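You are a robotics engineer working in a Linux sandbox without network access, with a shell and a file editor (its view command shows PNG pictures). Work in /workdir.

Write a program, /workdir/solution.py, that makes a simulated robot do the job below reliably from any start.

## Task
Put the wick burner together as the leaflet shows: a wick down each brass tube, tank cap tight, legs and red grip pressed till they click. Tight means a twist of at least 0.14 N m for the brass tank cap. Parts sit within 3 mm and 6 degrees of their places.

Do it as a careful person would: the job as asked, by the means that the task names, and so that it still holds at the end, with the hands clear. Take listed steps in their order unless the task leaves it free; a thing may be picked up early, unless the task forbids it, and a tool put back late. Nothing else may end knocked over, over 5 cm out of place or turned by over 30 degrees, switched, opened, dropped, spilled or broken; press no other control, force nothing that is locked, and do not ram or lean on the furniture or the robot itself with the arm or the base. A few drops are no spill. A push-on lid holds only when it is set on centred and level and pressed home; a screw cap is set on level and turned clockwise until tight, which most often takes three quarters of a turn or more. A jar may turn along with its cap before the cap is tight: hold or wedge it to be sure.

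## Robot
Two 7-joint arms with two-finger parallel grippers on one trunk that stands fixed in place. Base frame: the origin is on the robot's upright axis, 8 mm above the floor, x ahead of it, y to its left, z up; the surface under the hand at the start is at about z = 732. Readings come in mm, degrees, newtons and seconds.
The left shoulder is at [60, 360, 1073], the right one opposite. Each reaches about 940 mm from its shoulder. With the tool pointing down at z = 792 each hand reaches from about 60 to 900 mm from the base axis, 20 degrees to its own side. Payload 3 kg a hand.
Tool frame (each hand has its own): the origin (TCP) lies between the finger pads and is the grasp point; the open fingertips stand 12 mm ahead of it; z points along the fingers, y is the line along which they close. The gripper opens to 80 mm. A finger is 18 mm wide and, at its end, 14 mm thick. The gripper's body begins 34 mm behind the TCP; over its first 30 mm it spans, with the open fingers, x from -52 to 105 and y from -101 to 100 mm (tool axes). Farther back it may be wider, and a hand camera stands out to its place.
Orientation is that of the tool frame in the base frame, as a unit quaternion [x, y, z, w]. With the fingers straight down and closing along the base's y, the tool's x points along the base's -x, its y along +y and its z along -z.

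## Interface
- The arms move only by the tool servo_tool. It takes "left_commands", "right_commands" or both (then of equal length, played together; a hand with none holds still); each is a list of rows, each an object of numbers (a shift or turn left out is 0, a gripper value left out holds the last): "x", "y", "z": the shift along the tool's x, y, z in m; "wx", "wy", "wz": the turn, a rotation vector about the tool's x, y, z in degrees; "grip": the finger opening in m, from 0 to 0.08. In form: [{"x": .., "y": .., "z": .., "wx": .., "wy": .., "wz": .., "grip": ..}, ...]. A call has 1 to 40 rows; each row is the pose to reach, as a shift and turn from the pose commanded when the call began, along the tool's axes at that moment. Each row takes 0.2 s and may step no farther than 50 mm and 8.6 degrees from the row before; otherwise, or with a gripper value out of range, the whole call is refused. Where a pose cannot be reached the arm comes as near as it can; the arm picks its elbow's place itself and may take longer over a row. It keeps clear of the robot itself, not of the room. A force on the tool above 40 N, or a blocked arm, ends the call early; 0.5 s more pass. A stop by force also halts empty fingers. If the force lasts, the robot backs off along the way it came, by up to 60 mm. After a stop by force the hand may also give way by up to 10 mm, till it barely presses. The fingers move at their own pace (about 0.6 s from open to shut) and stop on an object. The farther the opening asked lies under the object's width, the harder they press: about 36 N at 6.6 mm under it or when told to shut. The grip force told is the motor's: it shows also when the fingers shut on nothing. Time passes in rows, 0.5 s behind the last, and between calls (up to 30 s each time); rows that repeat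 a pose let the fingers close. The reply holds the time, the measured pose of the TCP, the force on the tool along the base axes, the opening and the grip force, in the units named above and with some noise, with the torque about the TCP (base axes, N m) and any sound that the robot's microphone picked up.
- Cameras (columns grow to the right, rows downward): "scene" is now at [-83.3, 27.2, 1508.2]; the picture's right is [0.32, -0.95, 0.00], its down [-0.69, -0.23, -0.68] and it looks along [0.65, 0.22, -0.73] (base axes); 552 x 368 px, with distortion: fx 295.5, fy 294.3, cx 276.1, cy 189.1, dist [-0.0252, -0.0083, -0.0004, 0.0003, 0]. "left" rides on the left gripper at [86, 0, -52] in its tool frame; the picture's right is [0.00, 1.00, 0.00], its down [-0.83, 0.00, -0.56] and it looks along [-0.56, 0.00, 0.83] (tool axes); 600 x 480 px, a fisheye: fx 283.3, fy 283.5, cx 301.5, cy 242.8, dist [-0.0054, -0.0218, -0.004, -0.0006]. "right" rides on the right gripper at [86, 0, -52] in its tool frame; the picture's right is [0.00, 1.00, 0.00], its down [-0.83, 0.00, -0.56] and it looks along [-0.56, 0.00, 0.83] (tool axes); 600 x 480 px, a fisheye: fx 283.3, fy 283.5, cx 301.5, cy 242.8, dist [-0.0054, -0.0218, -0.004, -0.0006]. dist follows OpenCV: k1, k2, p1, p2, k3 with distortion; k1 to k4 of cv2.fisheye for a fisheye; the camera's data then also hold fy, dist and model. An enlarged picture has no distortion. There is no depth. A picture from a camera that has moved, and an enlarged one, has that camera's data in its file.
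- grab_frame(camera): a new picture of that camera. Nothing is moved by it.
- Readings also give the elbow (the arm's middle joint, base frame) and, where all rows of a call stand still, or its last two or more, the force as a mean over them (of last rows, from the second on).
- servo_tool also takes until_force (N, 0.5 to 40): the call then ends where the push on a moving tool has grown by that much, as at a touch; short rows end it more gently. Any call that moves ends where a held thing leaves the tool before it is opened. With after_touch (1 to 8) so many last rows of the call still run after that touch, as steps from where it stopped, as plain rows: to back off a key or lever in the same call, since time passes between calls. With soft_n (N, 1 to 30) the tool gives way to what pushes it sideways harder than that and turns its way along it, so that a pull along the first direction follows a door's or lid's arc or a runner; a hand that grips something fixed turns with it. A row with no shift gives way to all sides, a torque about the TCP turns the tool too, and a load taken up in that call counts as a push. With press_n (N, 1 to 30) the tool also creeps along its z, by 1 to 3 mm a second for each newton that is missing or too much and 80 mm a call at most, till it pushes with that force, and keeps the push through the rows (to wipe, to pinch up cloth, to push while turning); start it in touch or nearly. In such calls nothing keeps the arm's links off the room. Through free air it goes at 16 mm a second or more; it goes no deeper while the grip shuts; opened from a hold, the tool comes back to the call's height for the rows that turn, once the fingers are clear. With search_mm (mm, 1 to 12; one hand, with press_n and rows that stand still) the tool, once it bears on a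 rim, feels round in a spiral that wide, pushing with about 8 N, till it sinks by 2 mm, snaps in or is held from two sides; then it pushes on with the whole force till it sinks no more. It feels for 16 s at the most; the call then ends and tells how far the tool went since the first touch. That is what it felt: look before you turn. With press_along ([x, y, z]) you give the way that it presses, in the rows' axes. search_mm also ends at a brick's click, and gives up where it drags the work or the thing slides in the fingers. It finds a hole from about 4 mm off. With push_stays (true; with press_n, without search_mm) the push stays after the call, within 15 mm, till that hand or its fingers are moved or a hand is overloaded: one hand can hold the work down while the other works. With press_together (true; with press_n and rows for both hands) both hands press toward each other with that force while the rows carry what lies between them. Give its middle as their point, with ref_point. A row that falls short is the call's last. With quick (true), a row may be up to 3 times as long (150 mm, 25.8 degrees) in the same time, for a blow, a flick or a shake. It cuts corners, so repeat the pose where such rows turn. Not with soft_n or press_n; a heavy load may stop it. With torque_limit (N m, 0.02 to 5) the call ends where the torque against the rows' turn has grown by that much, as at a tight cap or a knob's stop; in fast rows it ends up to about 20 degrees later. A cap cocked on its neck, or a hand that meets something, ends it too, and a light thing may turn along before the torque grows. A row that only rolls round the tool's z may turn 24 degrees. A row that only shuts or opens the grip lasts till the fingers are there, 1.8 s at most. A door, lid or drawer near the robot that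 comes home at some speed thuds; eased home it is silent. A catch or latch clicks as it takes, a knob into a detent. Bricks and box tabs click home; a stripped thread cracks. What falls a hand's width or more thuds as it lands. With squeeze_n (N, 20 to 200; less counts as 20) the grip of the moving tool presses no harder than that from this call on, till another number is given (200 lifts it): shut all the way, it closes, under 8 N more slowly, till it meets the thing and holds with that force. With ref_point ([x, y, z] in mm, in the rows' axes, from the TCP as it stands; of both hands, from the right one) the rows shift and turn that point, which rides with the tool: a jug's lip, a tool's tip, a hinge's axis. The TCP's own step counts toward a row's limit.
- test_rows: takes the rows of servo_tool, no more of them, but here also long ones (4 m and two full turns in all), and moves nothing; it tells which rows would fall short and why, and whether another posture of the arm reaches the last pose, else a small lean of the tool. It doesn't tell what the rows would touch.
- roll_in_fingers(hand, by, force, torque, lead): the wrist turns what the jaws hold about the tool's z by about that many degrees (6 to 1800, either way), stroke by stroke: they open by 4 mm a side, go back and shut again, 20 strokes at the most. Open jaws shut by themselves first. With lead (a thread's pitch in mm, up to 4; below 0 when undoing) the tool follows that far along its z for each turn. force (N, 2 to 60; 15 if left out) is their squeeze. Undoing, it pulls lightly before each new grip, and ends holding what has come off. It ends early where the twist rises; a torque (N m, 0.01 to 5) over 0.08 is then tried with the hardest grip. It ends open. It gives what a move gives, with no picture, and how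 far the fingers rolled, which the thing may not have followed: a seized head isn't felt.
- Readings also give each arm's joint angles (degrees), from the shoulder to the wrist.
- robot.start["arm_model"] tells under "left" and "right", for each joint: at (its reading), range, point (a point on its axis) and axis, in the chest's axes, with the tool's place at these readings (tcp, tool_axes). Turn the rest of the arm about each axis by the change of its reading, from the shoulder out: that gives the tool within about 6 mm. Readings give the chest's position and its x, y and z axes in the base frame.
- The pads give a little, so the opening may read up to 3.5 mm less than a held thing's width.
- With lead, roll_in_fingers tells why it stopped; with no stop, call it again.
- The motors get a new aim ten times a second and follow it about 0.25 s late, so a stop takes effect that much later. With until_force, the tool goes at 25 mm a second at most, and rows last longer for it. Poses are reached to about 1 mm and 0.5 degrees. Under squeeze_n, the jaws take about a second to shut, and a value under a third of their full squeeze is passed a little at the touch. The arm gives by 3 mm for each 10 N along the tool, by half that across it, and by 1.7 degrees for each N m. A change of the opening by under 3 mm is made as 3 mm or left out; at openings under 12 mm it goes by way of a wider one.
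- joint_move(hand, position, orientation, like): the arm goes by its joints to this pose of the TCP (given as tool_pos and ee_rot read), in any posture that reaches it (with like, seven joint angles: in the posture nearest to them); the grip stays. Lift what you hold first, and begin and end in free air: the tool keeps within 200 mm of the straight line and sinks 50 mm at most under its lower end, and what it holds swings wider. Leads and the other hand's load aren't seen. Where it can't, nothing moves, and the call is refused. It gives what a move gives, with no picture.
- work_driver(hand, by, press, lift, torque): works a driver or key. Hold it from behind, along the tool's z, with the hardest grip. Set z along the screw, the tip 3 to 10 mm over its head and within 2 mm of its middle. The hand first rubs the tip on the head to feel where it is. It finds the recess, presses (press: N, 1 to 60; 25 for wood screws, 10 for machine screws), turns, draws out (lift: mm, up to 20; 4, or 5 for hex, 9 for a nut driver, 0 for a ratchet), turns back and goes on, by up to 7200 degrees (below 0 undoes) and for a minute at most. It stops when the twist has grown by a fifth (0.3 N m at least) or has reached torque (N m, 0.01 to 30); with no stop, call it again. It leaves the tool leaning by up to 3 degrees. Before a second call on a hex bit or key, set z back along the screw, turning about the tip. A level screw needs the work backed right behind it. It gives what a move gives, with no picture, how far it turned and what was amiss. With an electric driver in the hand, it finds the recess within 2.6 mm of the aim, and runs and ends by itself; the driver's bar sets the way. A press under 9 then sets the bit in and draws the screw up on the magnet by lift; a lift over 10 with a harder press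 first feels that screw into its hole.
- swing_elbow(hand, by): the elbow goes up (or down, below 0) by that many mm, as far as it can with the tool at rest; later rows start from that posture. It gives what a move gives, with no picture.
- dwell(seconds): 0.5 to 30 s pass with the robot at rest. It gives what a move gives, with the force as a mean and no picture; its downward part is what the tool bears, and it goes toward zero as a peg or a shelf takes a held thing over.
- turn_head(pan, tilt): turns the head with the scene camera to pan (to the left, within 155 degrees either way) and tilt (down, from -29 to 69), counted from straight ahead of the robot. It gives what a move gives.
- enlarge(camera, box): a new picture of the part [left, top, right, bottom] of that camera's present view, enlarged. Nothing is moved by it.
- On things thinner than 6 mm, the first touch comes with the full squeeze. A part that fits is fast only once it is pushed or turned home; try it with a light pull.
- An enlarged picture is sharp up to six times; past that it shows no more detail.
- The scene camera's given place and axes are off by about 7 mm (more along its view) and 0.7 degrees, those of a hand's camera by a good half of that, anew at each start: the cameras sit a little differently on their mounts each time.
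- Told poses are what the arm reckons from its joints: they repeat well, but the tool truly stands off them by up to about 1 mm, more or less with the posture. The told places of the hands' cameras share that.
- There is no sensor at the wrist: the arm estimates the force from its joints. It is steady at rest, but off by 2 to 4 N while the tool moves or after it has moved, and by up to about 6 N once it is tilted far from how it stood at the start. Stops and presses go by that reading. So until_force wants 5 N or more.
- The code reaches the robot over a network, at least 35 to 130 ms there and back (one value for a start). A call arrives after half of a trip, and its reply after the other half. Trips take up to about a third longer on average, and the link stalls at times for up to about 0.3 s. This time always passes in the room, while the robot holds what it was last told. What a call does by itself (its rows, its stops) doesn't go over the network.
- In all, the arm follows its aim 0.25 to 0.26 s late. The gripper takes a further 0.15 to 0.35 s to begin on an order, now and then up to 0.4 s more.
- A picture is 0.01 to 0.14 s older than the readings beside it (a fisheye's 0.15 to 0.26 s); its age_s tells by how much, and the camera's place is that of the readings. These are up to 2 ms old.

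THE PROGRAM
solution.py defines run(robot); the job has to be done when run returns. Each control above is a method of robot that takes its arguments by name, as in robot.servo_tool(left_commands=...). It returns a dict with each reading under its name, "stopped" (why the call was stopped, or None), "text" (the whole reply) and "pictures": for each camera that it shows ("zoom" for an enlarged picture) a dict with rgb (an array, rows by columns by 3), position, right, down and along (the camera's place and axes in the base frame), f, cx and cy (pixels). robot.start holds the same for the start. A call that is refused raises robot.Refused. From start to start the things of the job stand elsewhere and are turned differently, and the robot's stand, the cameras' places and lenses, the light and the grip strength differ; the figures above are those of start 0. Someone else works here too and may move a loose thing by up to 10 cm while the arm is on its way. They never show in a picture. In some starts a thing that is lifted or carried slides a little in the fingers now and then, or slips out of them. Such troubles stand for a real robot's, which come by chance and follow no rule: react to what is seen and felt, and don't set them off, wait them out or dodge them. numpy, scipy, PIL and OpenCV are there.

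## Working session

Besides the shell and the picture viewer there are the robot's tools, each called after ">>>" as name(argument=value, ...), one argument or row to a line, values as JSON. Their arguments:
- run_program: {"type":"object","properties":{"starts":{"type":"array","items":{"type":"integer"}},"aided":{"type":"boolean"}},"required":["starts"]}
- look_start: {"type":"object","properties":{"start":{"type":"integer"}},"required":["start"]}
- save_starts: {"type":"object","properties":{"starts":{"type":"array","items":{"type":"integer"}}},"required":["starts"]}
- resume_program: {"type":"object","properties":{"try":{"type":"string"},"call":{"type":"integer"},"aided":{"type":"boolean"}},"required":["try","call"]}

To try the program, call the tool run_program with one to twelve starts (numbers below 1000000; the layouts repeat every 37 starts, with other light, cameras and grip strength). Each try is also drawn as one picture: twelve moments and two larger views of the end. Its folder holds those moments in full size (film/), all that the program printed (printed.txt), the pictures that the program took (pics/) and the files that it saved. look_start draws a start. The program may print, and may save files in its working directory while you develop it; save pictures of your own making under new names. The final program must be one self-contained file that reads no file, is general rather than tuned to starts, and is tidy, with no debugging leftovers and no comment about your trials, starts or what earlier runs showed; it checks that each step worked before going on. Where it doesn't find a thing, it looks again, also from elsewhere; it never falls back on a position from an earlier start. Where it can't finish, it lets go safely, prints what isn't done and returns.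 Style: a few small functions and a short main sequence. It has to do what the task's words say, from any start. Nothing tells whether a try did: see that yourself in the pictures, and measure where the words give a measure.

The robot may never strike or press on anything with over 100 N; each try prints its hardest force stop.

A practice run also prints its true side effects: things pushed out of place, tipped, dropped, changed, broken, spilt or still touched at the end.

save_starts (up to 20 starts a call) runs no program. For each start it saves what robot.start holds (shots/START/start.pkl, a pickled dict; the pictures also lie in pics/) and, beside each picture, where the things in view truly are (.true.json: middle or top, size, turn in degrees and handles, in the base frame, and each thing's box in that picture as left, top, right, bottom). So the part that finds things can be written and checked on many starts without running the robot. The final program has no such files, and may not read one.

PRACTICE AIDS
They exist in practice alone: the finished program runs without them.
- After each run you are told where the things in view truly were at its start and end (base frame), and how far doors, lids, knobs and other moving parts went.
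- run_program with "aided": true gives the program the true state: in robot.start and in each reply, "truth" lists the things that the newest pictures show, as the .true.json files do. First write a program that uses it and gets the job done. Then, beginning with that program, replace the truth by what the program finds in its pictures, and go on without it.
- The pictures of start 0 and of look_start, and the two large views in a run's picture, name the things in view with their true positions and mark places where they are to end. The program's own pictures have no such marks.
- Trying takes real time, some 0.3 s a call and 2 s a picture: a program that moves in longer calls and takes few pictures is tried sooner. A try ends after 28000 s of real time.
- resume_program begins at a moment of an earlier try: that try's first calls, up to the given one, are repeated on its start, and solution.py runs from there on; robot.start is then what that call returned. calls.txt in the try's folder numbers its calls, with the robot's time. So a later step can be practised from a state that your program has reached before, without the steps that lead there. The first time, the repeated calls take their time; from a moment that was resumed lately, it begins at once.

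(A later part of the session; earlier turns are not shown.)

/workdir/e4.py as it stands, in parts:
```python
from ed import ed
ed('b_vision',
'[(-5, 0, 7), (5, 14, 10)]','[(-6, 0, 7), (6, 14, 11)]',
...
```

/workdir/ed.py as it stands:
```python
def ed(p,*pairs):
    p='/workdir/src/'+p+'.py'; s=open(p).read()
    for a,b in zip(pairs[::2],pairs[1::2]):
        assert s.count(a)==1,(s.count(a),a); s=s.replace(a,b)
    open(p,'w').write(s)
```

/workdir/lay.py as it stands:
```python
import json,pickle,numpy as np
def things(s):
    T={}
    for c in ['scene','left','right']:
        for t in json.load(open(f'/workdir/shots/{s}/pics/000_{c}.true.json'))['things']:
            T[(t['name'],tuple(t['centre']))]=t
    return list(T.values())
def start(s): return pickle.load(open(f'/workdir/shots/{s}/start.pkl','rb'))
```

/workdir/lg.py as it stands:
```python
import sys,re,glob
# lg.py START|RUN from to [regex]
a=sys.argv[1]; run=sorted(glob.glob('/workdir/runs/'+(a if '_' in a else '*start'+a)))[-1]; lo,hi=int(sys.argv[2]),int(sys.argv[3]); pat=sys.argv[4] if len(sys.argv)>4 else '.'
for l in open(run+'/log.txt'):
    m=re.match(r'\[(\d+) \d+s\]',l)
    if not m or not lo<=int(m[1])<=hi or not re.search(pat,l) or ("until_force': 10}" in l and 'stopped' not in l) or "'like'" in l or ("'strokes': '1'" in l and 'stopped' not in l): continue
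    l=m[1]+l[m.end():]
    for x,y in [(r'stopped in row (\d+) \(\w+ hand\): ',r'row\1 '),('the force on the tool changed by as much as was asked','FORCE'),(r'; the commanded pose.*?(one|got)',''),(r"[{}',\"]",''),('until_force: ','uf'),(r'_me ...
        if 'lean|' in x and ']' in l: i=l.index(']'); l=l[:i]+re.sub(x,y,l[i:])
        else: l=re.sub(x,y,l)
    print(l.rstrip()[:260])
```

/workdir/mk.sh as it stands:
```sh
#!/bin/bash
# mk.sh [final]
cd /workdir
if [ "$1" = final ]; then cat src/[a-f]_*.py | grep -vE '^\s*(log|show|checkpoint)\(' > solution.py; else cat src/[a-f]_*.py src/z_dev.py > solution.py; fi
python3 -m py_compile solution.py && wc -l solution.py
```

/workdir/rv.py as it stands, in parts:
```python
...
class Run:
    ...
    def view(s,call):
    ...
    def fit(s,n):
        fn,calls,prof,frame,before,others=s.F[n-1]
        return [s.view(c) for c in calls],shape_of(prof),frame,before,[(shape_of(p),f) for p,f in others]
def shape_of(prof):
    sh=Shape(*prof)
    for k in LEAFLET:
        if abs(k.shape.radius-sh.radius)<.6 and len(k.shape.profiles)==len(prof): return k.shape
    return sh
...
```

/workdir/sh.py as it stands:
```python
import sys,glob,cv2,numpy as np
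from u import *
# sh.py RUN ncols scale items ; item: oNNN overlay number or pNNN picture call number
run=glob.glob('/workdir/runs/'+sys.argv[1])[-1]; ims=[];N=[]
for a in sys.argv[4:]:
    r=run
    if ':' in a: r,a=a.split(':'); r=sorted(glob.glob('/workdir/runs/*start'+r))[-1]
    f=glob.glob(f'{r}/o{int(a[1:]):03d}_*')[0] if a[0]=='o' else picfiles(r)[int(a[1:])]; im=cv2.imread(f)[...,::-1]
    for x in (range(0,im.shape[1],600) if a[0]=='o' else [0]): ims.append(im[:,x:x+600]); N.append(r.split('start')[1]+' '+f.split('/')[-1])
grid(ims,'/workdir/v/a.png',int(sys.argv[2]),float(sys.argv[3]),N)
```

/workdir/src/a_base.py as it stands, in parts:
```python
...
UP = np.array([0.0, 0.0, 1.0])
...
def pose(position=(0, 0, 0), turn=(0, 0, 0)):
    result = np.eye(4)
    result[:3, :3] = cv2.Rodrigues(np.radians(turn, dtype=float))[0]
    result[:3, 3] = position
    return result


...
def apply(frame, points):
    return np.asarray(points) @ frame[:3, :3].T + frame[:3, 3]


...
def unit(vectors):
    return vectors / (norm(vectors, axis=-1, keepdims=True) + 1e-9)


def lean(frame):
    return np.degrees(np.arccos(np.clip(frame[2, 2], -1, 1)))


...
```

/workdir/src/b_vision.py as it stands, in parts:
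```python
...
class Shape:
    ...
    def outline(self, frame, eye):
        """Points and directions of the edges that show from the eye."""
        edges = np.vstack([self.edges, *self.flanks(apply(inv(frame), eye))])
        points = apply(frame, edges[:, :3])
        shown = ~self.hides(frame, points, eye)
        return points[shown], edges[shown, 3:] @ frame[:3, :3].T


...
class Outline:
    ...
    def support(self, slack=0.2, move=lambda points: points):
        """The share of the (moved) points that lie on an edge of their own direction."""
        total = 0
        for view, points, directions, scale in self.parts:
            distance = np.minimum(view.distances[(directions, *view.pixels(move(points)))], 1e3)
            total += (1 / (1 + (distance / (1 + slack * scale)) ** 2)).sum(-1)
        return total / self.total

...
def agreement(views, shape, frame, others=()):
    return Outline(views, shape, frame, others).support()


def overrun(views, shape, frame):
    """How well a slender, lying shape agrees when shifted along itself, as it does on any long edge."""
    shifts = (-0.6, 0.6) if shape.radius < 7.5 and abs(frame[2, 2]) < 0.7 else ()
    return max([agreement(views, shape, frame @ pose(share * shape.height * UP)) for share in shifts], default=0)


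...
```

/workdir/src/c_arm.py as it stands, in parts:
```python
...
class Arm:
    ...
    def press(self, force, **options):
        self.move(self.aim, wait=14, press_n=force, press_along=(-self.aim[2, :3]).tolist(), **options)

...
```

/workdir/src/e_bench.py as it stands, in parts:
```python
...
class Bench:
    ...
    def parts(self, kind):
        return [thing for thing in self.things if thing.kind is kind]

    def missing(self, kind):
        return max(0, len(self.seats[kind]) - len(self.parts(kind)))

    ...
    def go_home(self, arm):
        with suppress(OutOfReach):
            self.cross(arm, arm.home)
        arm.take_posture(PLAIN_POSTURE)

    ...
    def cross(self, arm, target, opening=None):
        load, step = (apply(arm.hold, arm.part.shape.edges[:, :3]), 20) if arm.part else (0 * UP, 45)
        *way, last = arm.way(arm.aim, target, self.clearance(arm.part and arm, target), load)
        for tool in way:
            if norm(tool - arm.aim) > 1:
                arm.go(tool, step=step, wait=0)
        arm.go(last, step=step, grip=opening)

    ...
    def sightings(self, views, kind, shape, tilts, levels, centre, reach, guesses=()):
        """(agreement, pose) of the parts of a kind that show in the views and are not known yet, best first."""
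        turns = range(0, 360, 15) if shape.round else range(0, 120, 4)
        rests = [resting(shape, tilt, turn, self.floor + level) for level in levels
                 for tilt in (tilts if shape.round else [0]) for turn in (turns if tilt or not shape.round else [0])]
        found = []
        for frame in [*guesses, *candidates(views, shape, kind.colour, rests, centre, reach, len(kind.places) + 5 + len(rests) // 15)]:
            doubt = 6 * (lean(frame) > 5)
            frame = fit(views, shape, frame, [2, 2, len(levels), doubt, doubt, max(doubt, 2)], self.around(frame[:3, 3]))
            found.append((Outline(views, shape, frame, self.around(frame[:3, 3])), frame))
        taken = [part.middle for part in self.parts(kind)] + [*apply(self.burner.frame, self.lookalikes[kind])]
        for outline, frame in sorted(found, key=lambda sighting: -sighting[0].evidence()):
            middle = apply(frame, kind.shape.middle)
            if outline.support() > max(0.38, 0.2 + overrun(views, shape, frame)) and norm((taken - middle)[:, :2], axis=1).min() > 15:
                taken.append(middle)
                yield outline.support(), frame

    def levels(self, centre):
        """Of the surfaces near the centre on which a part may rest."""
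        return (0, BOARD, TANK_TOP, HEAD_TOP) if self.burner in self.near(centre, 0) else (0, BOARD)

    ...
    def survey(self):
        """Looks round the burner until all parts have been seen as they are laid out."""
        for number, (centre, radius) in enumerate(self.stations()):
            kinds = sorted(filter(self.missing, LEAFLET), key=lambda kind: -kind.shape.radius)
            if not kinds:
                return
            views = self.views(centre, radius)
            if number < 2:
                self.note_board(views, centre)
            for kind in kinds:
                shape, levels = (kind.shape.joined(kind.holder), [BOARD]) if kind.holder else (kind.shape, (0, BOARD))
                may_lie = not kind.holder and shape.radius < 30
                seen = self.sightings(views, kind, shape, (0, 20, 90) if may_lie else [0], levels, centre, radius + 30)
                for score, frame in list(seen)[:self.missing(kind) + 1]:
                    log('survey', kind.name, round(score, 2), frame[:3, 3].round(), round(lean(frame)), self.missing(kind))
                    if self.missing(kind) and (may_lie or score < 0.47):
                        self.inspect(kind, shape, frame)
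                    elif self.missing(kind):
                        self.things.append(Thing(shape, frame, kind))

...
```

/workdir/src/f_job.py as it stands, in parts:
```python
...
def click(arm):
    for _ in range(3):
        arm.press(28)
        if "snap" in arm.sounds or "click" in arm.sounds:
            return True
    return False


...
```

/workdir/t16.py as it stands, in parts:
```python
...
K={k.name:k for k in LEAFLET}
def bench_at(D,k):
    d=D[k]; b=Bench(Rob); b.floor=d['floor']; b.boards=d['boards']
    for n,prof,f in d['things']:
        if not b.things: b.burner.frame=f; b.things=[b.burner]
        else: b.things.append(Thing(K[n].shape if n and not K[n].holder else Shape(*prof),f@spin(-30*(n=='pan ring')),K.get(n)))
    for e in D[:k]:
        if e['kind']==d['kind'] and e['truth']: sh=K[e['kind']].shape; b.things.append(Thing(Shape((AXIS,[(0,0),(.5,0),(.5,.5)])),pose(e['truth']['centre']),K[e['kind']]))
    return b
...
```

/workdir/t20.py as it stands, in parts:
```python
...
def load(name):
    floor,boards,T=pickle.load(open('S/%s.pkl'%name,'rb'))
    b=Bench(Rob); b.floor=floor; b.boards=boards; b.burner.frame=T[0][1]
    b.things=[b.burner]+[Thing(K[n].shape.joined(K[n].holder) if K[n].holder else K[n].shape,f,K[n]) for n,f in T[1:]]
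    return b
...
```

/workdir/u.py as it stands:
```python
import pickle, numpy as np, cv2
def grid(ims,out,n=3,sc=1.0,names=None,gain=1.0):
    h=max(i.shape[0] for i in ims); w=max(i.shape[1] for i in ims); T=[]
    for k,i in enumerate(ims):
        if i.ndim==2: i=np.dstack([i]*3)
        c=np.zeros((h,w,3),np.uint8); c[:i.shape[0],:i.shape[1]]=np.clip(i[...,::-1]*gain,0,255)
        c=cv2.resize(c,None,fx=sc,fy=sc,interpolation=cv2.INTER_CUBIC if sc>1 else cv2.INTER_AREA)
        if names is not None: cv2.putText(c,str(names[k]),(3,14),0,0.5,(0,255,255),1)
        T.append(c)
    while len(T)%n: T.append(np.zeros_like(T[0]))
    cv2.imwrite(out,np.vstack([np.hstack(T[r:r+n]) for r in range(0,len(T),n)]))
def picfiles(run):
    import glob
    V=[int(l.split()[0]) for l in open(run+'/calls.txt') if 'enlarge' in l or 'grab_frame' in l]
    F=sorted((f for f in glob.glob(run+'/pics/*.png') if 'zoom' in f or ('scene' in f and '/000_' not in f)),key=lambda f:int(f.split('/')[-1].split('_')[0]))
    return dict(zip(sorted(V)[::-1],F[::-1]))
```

View /workdir/v/a.png

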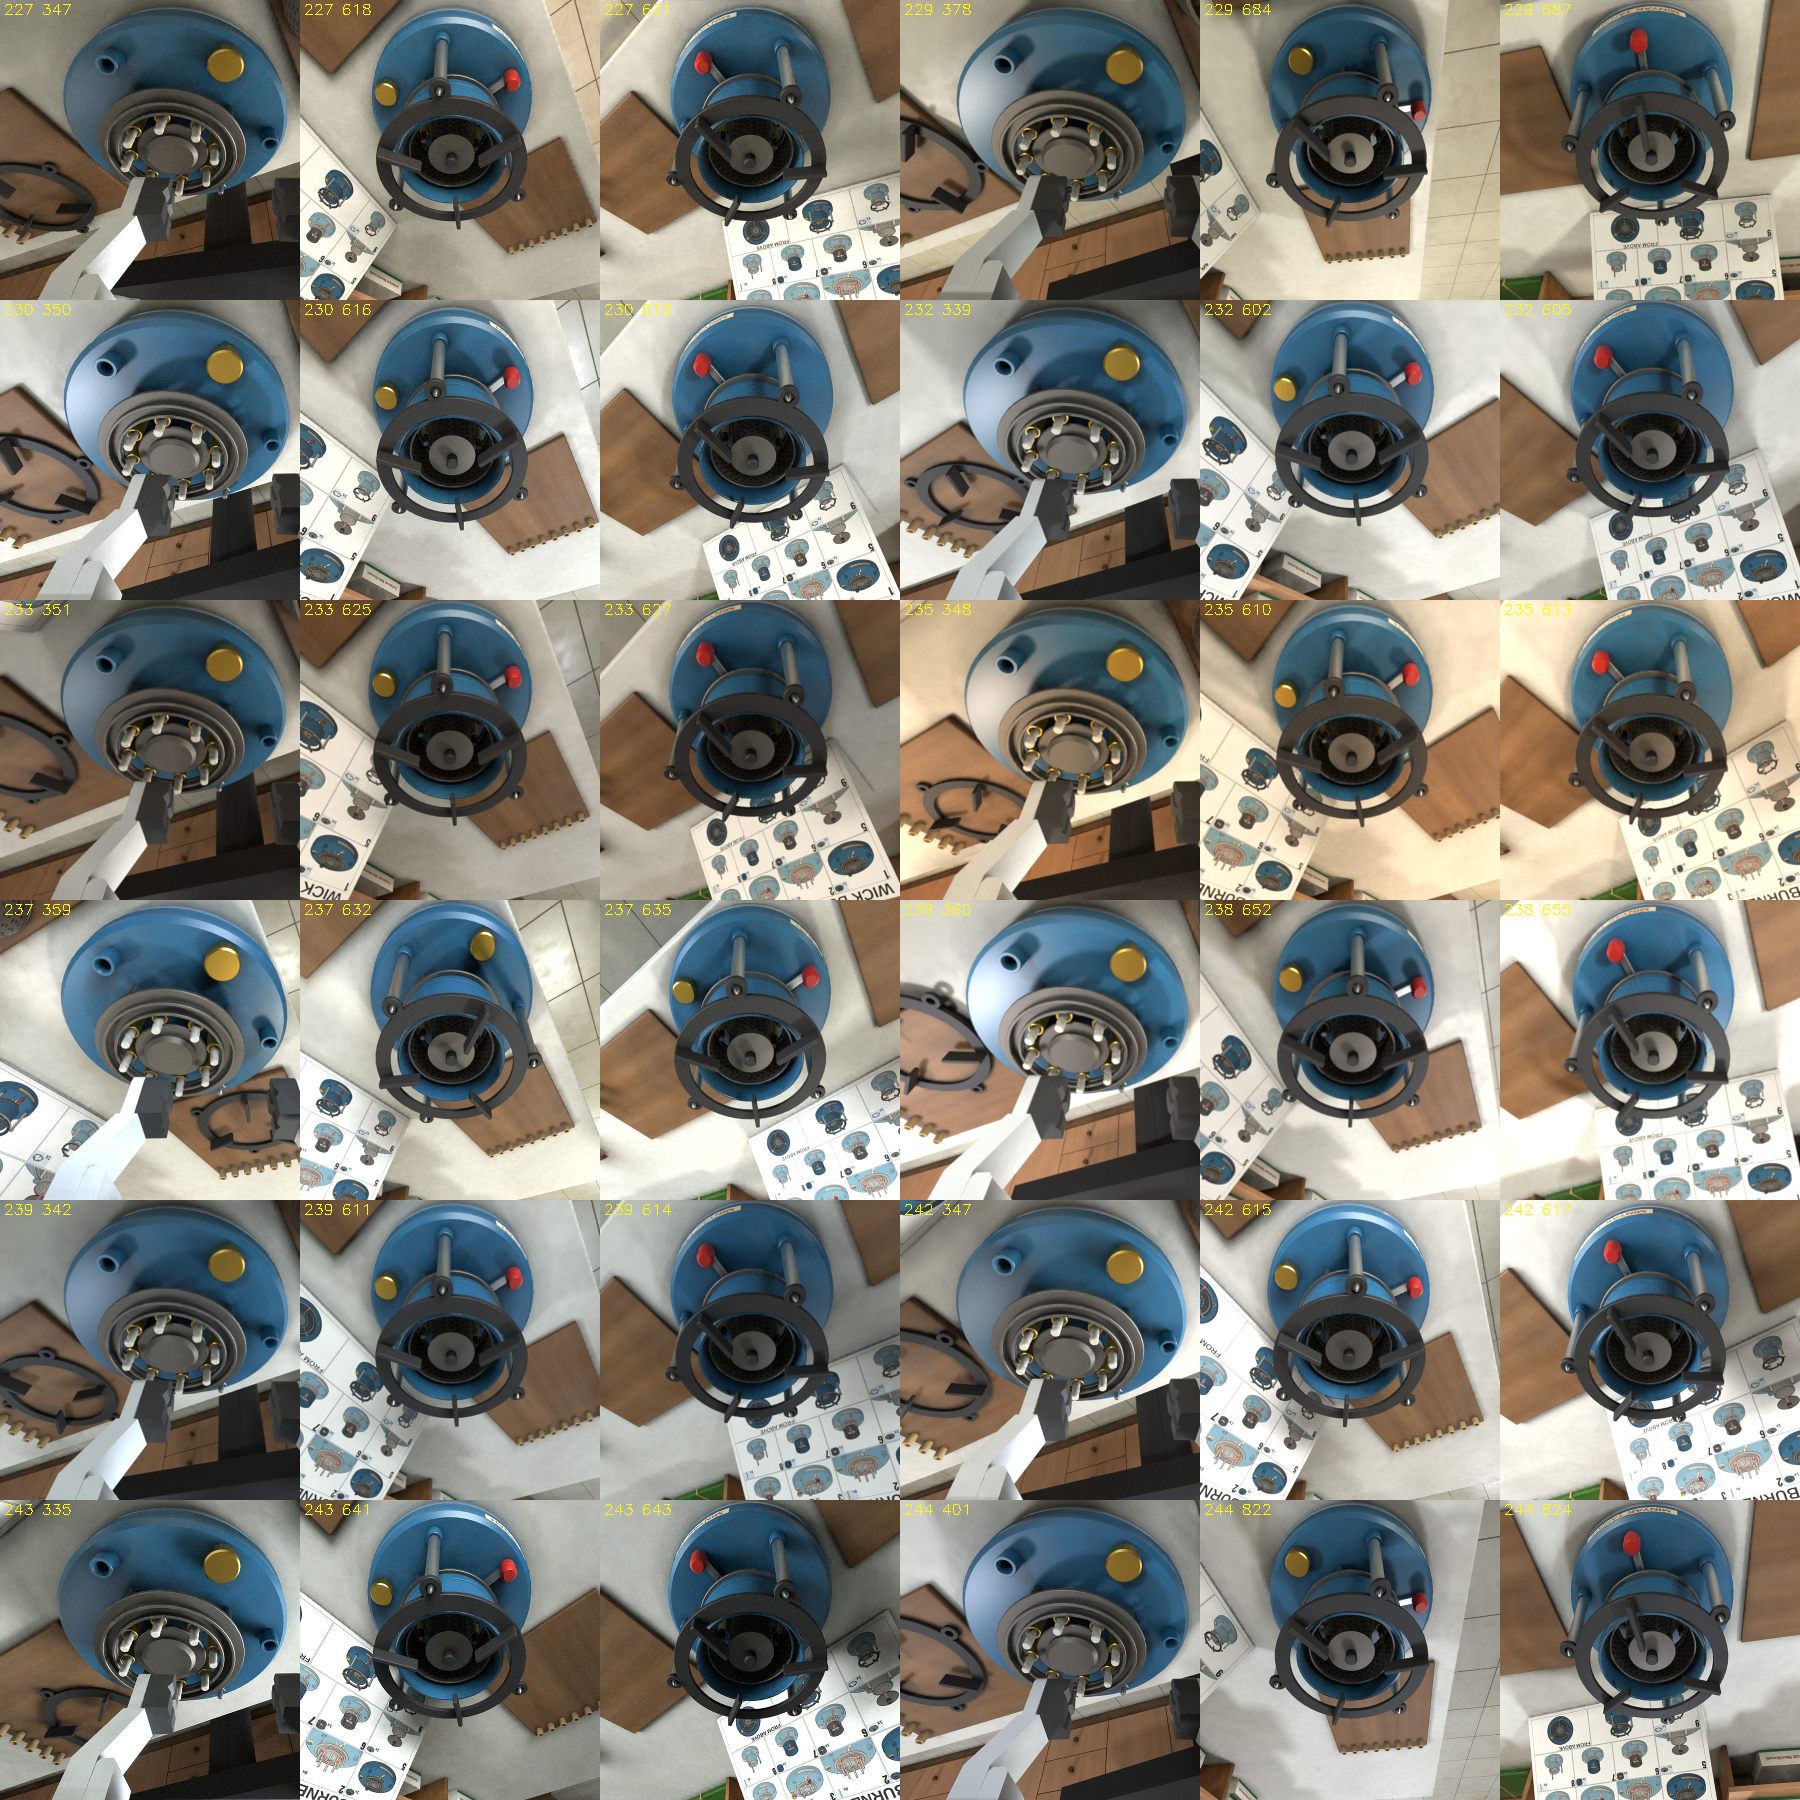

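```bash
cd /workdir; python3 lg.py 034_start244 0 110 'survey|inspect|burner' | cut -c1-160; python3 lg.py 034_start244 560 640 'seek|inspect|plan|DONE' | cut -c1-160; grep -h "inspect" runs/03[24]_start*/log.txt | awk '{gsub(/\[/,"",$1); if ($1+0<75) print}' | wc -l
```

```text
12 o001_burner r122 [0.69 0.60] [686.4 -58.8 736.7] lean 0.0
18 survey pan ring 0.57 [749. 200. 739.] 0 1
18 survey small sleeve 0.39 [467. 222. 774.] 89 1
22 o002_inspect r30 [0.32 0.62] [404.4 159.1 768.2] lean 69.7
26 o003_inspect r30 [0.66 0.56] [400.6 159.3 769.6] lean 69.3
26 survey wick 0.48 [761. 353. 745.] 0 8
26 survey wick 0.46 [822. 341. 745.] 0 7
31 o004_inspect r8 [0.80 0.72] [847.5 333.2 744.] lean 0.2
35 o005_inspect r8 [0.82 0.69] [846.4 333.8 744.6] lean 0.5
35 survey wick 0.48 [699. 363. 745.] 0 6
35 survey wick 0.48 [639. 373. 746.] 0 5
35 survey wick 0.46 [730. 358. 746.] 0 4
39 o006_inspect r8 [0.84 0.77] [729.1 354.9 743.6] lean 0.0
39 survey wick 0.47 [667. 367. 746.] 0 3
39 survey wick 0.45 [791. 347. 745.] 0 2
43 o007_inspect r8 [0.82 0.77] [817.9 338.9 743.5] lean 0.0
47 o008_inspect r8 [0.84 0.76] [817.3 338.9 745.3] lean 0.2
47 survey wick 0.41 [569. -26. 747.] 0 1
53 o009_inspect r8 [0.06 0.08] [569.3 -26.2 746.9] lean 0.0
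53 survey wick 0.4 [575. -8. 747.] 0 1
57 o010_inspect r8 [0.48 0.20] [546.8 -47.0 826.8] lean 90.1
61 o011_inspect r8 [0.05 0.10] [546.8 -47.0 826.8] lean 90.1
65 survey jacket 0.76 [648. -435. 746.] 0 1
65 survey large sleeve 0.63 [677. -288. 746.] 0 1
65 survey flame spreader 0.74 [552. -280. 746.] 0 1
65 survey tank cap 0.68 [599. -217. 746.] 9 1
69 o012_inspect r16 [0.89 0.84] [598.1 -218.4 746.6] lean 0.2
69 survey red grip 0.54 [498. -218. 749.] 89 1
73 o013_inspect r10 [0.71 0.67] [497.5 -217.0 746.1] lean 89.4
73 survey leg 0.63 [537. -471. 753.] 0 3
73 survey leg 0.61 [488. -461. 754.] 0 2
73 survey leg 0.64 [520. -424. 754.] 0 1
73 survey wick 0.39 [568. -82. 746.] 0 1
77 o014_inspect r8 [0.26 0.36] [577.5 -95.2 752.3] lean 24.4
77 survey wick 0.38 [570. -100. 747.] 0 1
81 o015_inspect r8 [0.13 0.08] [570.3 -100.2 746.7] lean 0.0
91 survey wick 0.59 [787. 345. 747.] 0 1
567 seek small sleeve 0.42 [430. 197. 778.] 92 1
574 o117_inspect r30 [0.18 0.12] [429.7 197.1 777.8] lean 91.7
580 seek small sleeve 0.75 [543. -355. 747.] 0 1
584 o118_inspect r30 [0.73 0.81] [542.9 -354.8 747.0] lean 0.2
584 plan small sleeve cost 17 hop 6+1 right w59 weak0 tilts [0 0]
613 DONE small sleeve 0
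613 plan flame spreader cost 15 hop 5+1 right w15 weak0 tilts [0 0]
639 DONE flame spreader 0
639 plan large sleeve cost 19 hop 4+5 right w3 weak0 tilts [0 0]
92
```

```bash
cd /workdir; ls runs/034_start244/pics | head -20; python3 sh.py 034_start244 4 0.6 p16 p18 o3 o4 o101 o104 && echo ok
```

```text
000_left.json
000_left.png
000_right.json
000_right.png
000_scene.json
000_scene.png
002_zoom.json
002_zoom.png
003_zoom.json
003_zoom.png
006_zoom.json
006_zoom.png
007_zoom.json
007_zoom.png
009_scene.json
009_scene.png
011_zoom.json
011_zoom.png
014_zoom.json
014_zoom.png
ok
```

View /workdir/v/a.png

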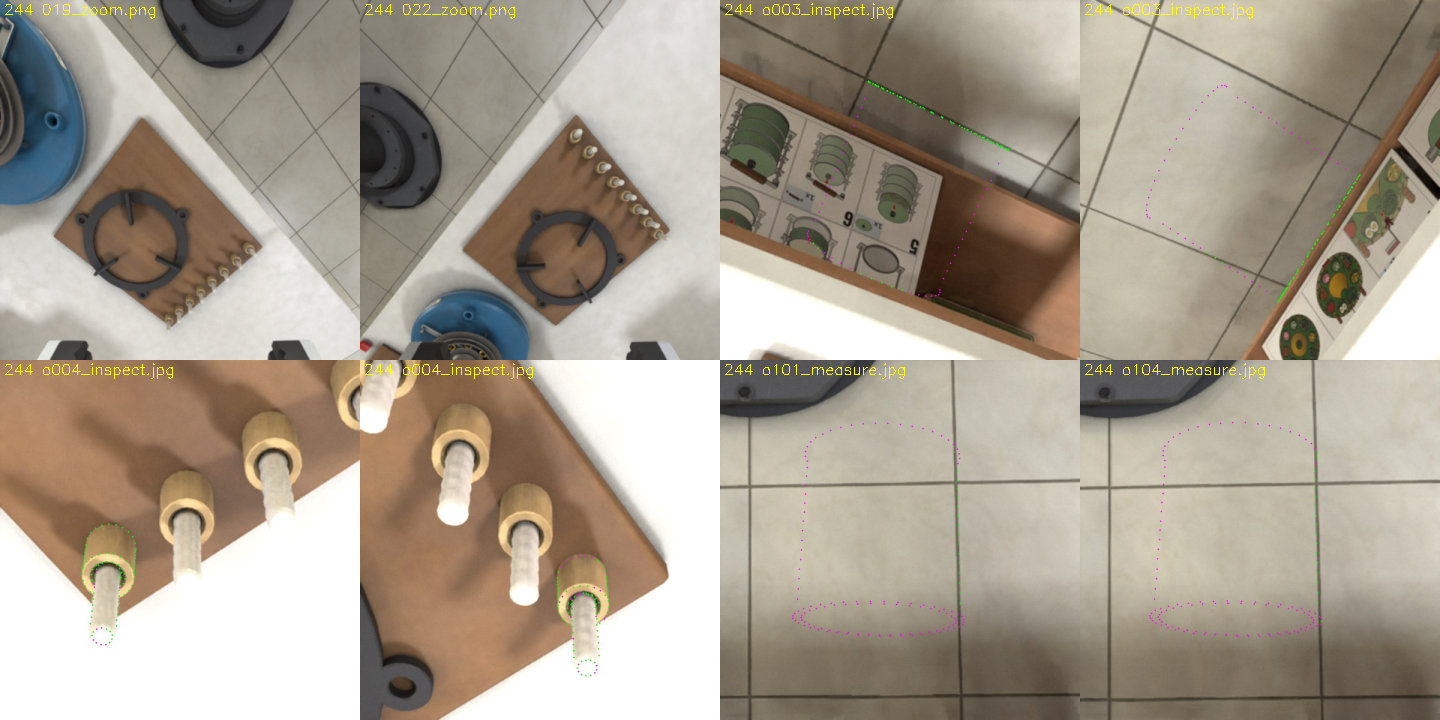

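```bash
cd /workdir; cat rv.py; for x in "229 385 420" "238 398 425" "243 478 505"; do set -- $x; echo == $1; python3 lg.py 034_start$1 $2 $3 'seek|inspect|plan|SETBACK|o[0-9]+_measure' | cut -c1-130; done
```

```text
# replay helpers: views and fits of a logged run
import glob,pickle,sys
exec(''.join(open(f).read() for f in sorted(glob.glob('/workdir/src/[a-f]_*.py'))))
from u import picfiles,grid
np.set_printoptions(suppress=True,precision=1,linewidth=200)
def log(*a): pass
def show(*a): pass
class Run:
    def __init__(s,name):
        s.dir=sorted(glob.glob('/workdir/runs/'+(name if '_' in name else '*start'+name)))[-1]
        s.V,s.F=pickle.load(open(s.dir+'/F.pkl','rb')); s.files=picfiles(s.dir)
    def view(s,call):
        p,c,t,o=s.V[call]; v=View(dict(p,rgb=cv2.imread(s.files[call])[...,::-1].copy()),c,t,o)
        if not hasattr(s,'W'):
            J=pickle.load(open(s.dir+'/J.pkl','rb')); s.W={}; best={'left':np.ones(3),'right':np.ones(3)}
            for k in sorted(s.V)[:150]:
                if s.V[k][2] is None: continue
                h=[j[1] for j in J if j[0]<k][-1]; best[h]=max(best[h],np.percentile(cv2.imread(s.files[k])[::4,::4,::-1],85,axis=(0,1))+3,key=min); s.W[k]=best[h]
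        w=s.W.get(call,s.W[max(s.W)]); v.own=v.white
        if min(v.white/w)<.55: v.white=.8*w
        return v
    def fit(s,n):
        fn,calls,prof,frame,before,others=s.F[n-1]
        return [s.view(c) for c in calls],shape_of(prof),frame,before,[(shape_of(p),f) for p,f in others]
def shape_of(prof):
    sh=Shape(*prof)
    for k in LEAFLET:
        if abs(k.shape.radius-sh.radius)<.6 and len(k.shape.profiles)==len(prof): return k.shape
    return sh
def kind_of(shape): return next(k for k in LEAFLET if k.shape is shape)
def overlay(v,shape,frame,others=(),gain=1.3):
    im=np.clip(v.rgb*gain,0,255).astype(np.uint8)
    _,*t=Outline([v],shape,frame,others,500).parts[0]; s=v.distances[(t[1],*v.pixels(t[0]))]<1+.2*t[2]
    for u,k in zip(v.project(t[0]),s): cv2.circle(im,(int(round(u[0])),int(round(u[1]))),2,(0,255,0) if k else (255,0,255),-1)
    return im
== 229
385 o088 r122 [0.50 0.72] [643.6 -8.2 745.2] lean 0.0 d [0.2 0.6 0.8] rot [0. 0. 0.4]
385 plan red grip cost 16 hop 4+2 right w20 weak0 tilts [0 0]
389 o090 r10 [0.81] [556.2 -165.7 756.1] lean 0.0 d [-0.4 -1.3 -0.3] rot [0. 0. -0.]
391 o091 r10 [0.81 0.09] [555.8 -165.9 757.5] lean 0.0 d [-0.3 -0.2 1.3] rot [0. 0. -0.]
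391 SETBACK the red grip is not where it should be
400 o093_inspect r31 [0.85 0.32] [574.5 -222.8 753.0] lean 0.0
404 o094_inspect r10 [0.04 0.00] [556.2 -165.7 756.1] lean 0.0
408 seek red grip 0.66 [620. -176. 753.] 4 1
412 o095_inspect r10 [0.78 0.39] [618.5 -175.2 752.3] lean 0.7
412 plan red grip cost 28 hop 13+5 right w20 weak6 tilts [0 0]
416 o096 r10 [0.80] [619.3 -176.8 755.5] lean 0.7 d [0.7 -1.5 3.2] rot [-0. -0.0 0.]
418 o097 r10 [0.74 0.74] [619.6 -176.9 754.4] lean 0.7 d [0.3 -0.0 -1.1] rot [0. 0. -0.]
== 238
403 o092 r30 [0.87] [575.1 -508.8 744.2] lean 0.2 d [0.0 0.6 1.0] rot [0. 0. -0.]
405 o093 r30 [0.88 0.06] [575.2 -508.9 744.0] lean 0.2 d [0.0 -0.0 -0.1] rot [-0. -0. 0.]
405 SETBACK the small sleeve is not where it should be
415 o095_inspect r31 [0.83 0.34] [572.8 -432.4 743.3] lean 0.0
419 o096_inspect r30 [0.53 0.82] [556.0 -532.2 744.2] lean 0.2
423 o097_inspect r30 [0.81 0.48] [554.3 -532.1 744.0] lean 0.2
423 plan small sleeve cost 19 hop 9+0 right w59 weak0 tilts [0 0]
== 243
478 o116 r122 [0.62 0.50] [730.7 -301.2 747.1] lean 0.0 d [0.0 0.4 -0.3] rot [0. 0. 0.1]
478 plan jacket cost 15 hop 5+1 right w3 weak0 tilts [0 0]
482 o118 r68 [0.78] [726.7 -685.6 757.1] lean 0.0 d [0.7 0.3 0.6] rot [0. 0. 0.]
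484 o119 r68 [0.79 0.07] [726.9 -685.6 756.9] lean 0.0 d [0.2 -0.0 -0.2] rot [0. 0. 0.]
484 SETBACK the jacket is not where it should be
493 o121_inspect r68 [0.05 0.03] [726.7 -685.6 757.1] lean 0.0
497 seek jacket 0.77 [703. -610. 756.] 0 1
501 o122_inspect r68 [0.77 0.81] [703.1 -609.5 756.1] lean 0.2
501 plan jacket cost 15 hop 4+1 right w3 weak0 tilts [0 0]
505 o123 r68 [0.78] [703.3 -609.8 755.7] lean 0.2 d [0.2 -0.2 -0.3] rot [0. -0. -0.]
```

```bash
cd /workdir; cat > t36.py <<'E'
from rv import *
import os
for d in sorted(glob.glob('runs/03[2-4]_start*')+glob.glob('runs/029_start*')):
    if not os.path.exists(d+'/F.pkl'): continue
    R=Run(d.split('/')[1]); n=0
    for i,f in enumerate(R.F):
        if 'inspect' in f[0] and lean(f[3])>45:
            sh=shape_of(f[2])
            if sh.radius<7.5: continue
            views,sh,frame,_,_=R.fit(i+1)
            a=agreement(views,sh,frame)
            if a<0.42: continue
            n+=1
            if n>5: break
            side=unit(np.cross(frame[:3,2],UP))
            print(d[5:],f[0],'r%.0f'%sh.radius,'%.2f'%a,['%.2f'%agreement([v],sh,frame) for v in views],'across',['%.2f'%max(agreement(views,sh,pose(k*m*sh.radius*side)@frame) for k in(-1,1)) for m in (.5,1.2)],frame[:3,3].round(),round(lean(frame)))
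E
timeout 550 python3 t36.py
```

```text
032_start191 o004_inspect r10 0.62 ['0.67', '0.56'] across ['0.19', '0.11'] [ 497. -492.  749.] 87
032_start191 o085_inspect r10 0.74 ['0.77', '0.72'] across ['0.28', '0.13'] [654. -38. 758.] 89
032_start194 o006_inspect r10 0.63 ['0.74', '0.51'] across ['0.32', '0.12'] [ 590. -459.  745.] 88
032_start194 o087_inspect r10 0.64 ['0.55', '0.76'] across ['0.30', '0.08'] [649. -22. 757.] 89
032_start204 o004_inspect r10 0.68 ['0.65', '0.71'] across ['0.21', '0.09'] [ 619. -258.  756.] 87
033_start5 o003_inspect r30 0.42 ['0.24', '0.65'] across ['0.43', '0.41'] [ 562. -727.  759.] 84
033_start5 o005_inspect r30 0.45 ['0.31', '0.57'] across ['0.28', '0.24'] [ 632. -753.  781.] 94
033_start5 o008_inspect r30 0.49 ['0.62', '0.25'] across ['0.48', '0.46'] [ 332. -235.  767.] 65
033_start5 o082_inspect r57 0.49 ['0.25', '0.71'] across ['0.48', '0.50'] [ 610. -668.  804.] 96
033_start5 o098_inspect r57 0.45 ['0.76', '0.14'] across ['0.41', '0.45'] [333.  37. 796.] 90
034_start239 o004_inspect r10 0.62 ['0.63', '0.61'] across ['0.31', '0.08'] [ 587. -309.  743.] 90
034_start243 o004_inspect r10 0.73 ['0.73', '0.73'] across ['0.20', '0.10'] [ 550. -500.  757.] 90
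034_start243 o085_inspect r10 0.68 ['0.70', '0.66'] across ['0.13', '0.07'] [665. -41. 765.] 88
034_start244 o002_inspect r30 0.52 ['0.32', '0.62'] across ['0.47', '0.45'] [404. 159. 768.] 70
034_start244 o003_inspect r30 0.61 ['0.66', '0.56'] across ['0.62', '0.59'] [401. 159. 770.] 69
034_start244 o013_inspect r10 0.69 ['0.71', '0.67'] across ['0.25', '0.16'] [ 498. -217.  746.] 89
034_start244 o103_inspect r30 0.63 ['0.64', '0.61'] across ['0.64', '0.63'] [398. 159. 770.] 69
034_start244 o107_inspect r30 0.46 ['0.39', '0.54'] across ['0.43', '0.37'] [403. 143. 777.] 68
```

```bash
cd /workdir; cp -r src old/src034; python3 - <<'E'
from ed import ed
ed('b_vision', '''    """How well a slender, lying shape agrees when shifted along itself, as it does on any long edge."""
    shifts = (-0.6, 0.6) if shape.radius < 7.5 and abs(frame[2, 2]) < 0.7 else ()
    return max([agreement(views, shape, frame @ pose(share * shape.height * UP)) for share in shifts], default=0)
''', '''    """How well a lying rod or drum agrees when shifted along its longest edges, as it does on any straight line."""
    axis, rod, drum = frame[:3, 2], shape.radius < 7.5, shape.radius > 20
    if abs(axis[2]) > 0.7 or not (rod or drum):
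        return 0
    shift = 0.6 * shape.height * axis if rod else 1.2 * shape.radius * np.cross(axis, UP)
    return max(agreement(views, shape, pose(side * shift) @ frame) for side in (-1, 1))
''')
ed('e_bench', '''        taken = [part.middle for part in self.parts(kind)] + [*apply(self.burner.frame, self.lookalikes[kind])]
''', '''        taken = list(apply(self.burner.frame, self.lookalikes[kind]))
''', '''            middle = apply(frame, kind.shape.middle)
            if outline.support() > max(0.38, 0.2 + overrun(views, shape, frame)) and norm((taken - middle)[:, :2], axis=1).min() > 15:
''', '''            middle, known = apply(frame, kind.shape.middle), taken + [part.middle for part in self.parts(kind)]
            if outline.support() > max(0.38, 0.2 + overrun(views, shape, frame)) and norm((known - middle)[:, :2], axis=1).min() > 15:
''', '''list(seen)[:self.missing(kind) + 1]:''', '''itertools.islice(seen, self.missing(kind) + 1):''')
ed('f_job', '''        arm.press(28)
''', '''        with suppress(OutOfReach):
            arm.press(28)
''')
E
./mk.sh; cat t16.py | head -40; cat x2.py | head -40
```

```text
1298 solution.py
from rv import *
from lay import start
import time
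class Rob: start=start(0)
K={k.name:k for k in LEAFLET}
def bench_at(D,k):
    d=D[k]; b=Bench(Rob); b.floor=d['floor']; b.boards=d['boards']
    for n,prof,f in d['things']:
        if not b.things: b.burner.frame=f; b.things=[b.burner]
        else: b.things.append(Thing(K[n].shape if n and not K[n].holder else Shape(*prof),f@spin(-30*(n=='pan ring')),K.get(n)))
    for e in D[:k]:
        if e['kind']==d['kind'] and e['truth']: sh=K[e['kind']].shape; b.things.append(Thing(Shape((AXIS,[(0,0),(.5,0),(.5,.5)])),pose(e['truth']['centre']),K[e['kind']]))
    return b
if __name__=='__main__':
  OUT={}
  for s in sys.argv[2:]:
    r=Run('020_start'+s); D=pickle.load(open(r.dir+'/DR.pkl','rb'))
    for k,d in enumerate(D):
        if (d['kind']=='wick')!=(sys.argv[1]=='w'): continue
        b=bench_at(D,k); kind=K[d['kind']]; t=time.time()
        tilts=(0,20,55,75,90)+(145,180)*(not kind.reversible)
        S=list(b.sightings([r.view(c) for c in d['views']],kind,kind.shape,tilts,b.levels(d['spot']),d['spot'],125))[:4]
        c=np.array(d['truth']['centre']) if d['truth'] else 0*UP
        out=['%.0f/%d%s'%(100*sc,lean(f),'*%.0f'%norm(apply(f,kind.shape.middle)-c) if norm(apply(f,kind.shape.middle)-c)<30 else '') for sc,f in S]
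        hit=[f for sc,f in S if norm(apply(f,kind.shape.middle)-c)<30]
        cl=''
        if d['close']:
            sc,f=next(b.sightings([r.view(x) for x in d['close']],kind,kind.shape,(0,15,30,90),b.levels(c),c,0,hit[:1]),(0,np.eye(4)))
            cl='close %.0f/%d err %.1f'%(100*sc,lean(f),norm(apply(f,kind.shape.middle)-c)); OUT[s,k]=(sc,f,S)
        print(s,k,kind.name,d['truth'] and d['truth']['tilt'],out,cl,'%.0fs'%(time.time()-t),flush=True)
  pickle.dump(OUT,open('S/drop%s%s.pkl'%(sys.argv[1],sys.argv[2]),'wb'))

# EXPERIMENT: deliberate drops
DROPS = []; TRUTH = [None]
_zoom = Arm.zoom
class Spy2(Spy):
    def __getattr__(s, name):
        f = Spy.__getattr__(s, name)
        def call(**kw):
            r = f(**kw)
            if name == 'enlarge' or name == 'grab_frame': TRUTH[0] = r.get('truth')
            return r
        return call
def true_things(word):
    T = TRUTH[0]
    if isinstance(T, dict): T = T.get('things') or [t for v in T.values() for t in (v['things'] if isinstance(v, dict) else v)]
    return [t for t in T or [] if word in t['name'] and 'burner tank' not in t['name']]
def install(bench, kind):
    rng = np.random.default_rng(int(bench.burner.frame[0, 3] * 10) + len(kind.name))
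    word = {'small sleeve': 'small', 'large sleeve': 'large'}.get(kind.name, kind.name.split()[-1])
    if word in ('large', 'jacket', 'ring'): return
    for k in range(min(len(kind.places), 2 if word == 'leg' else 8)):
        try:
            move = choose(bench, kind); arm = move.arm
            pick(bench, move); lift(arm)
            H, step = [(185, 45), (115, 20), (115, 20), (0, 20)][rng.integers(4)] if word == 'wick' else (185, 20)
            load = apply(arm.hold, arm.part.shape.edges[:, :3])
            way = arm.way(arm.aim, move.tools()[1], bench.floor + (H or 115), load)
            a, b = way[0], way[0].copy(); b[:3, 3] = way[-1][:3, 3]
            if not H: a = raised(a, -55)
            arm.go(a)
            arm.look(bench.burner.middle, 150); before = true_things(word)
            n = int(norm((b - a)[:3, 3]) / step) + 1; share = rng.uniform(0, 1)
            rows = [arm.row(b, min(1, (j + 1) / n)) for j in range(n + 6)]
            rows[max(0, int(share * n) - 1)]['grip'] = (kind.width + 12) / 1000
            arm.read(bench.robot.servo_tool(**{arm.name + '_commands': rows})); arm.aim = arm.tool
            bench.things.remove(arm.part); arm.part = None
            spot = between(a, b, share)[:3, 3]; spot[2] = bench.floor + 20
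            bench.robot.dwell(seconds=2)
            views = bench.views(spot, 150)
            now = true_things(word)
```

```bash
cd /workdir; timeout 550 python3 t16.py o 1 3 5 8 2>&1 | grep -E "small|spreader|Error|Trace"
```

```text
1 10 small sleeve 89 ['63/94*8'] close 72/90 err 4.6 11s
1 11 flame spreader 144 ['45/91', '42/90', '42/156', '41/102'] close 0/0 err 1161.7 28s
3 10 small sleeve 90 ['65/90*2'] close 71/90 err 1.1 10s
3 11 flame spreader 0 ['84/0*1', '58/82', '49/91', '45/73'] close 83/0 err 0.8 30s
5 10 small sleeve 102 ['75/101*3'] close 83/102 err 2.8 11s
8 10 small sleeve 180 ['68/1*3'] close 66/0 err 1.4 9s
8 11 flame spreader 0 ['72/0*1', '54/85', '49/57', '42/94'] close 62/0 err 1.0 26s
```

```bash
cd /workdir; cat > t37.py <<'E'
from t16 import *
import rv
r=Run('020_start1'); D=pickle.load(open(r.dir+'/DR.pkl','rb')); k=11; d=D[k]; b=bench_at(D,k); kind=K[d['kind']]
c=np.array(d['truth']['centre']); print(c, b.burner.frame[:3,3], b.floor, d['spot'])
rv.overrun=lambda *a:0
tilts=(0,20,55,75,90,145,180)
S=list(b.sightings([r.view(x) for x in d['views']],kind,kind.shape,tilts,b.levels(d['spot']),d['spot'],125))[:5]
print([('%.2f'%s,round(lean(f)),round(norm(apply(f,kind.shape.middle)-c))) for s,f in S])
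grid([r.view(x).rgb for x in d['views']+d['close']],'v/a.png',4,0.6,list('abcd'))
E
python3 t37.py && echo ok
```

```text
[ 820. -344.  761.] [ 690.6 -231.6  745.3] 745.2996763630545 [ 666.  -286.7  765.3]
[('0.45', 92, 276), ('0.42', 90, 196), ('0.42', 157, 246), ('0.41', 102, 279)]
ok
```

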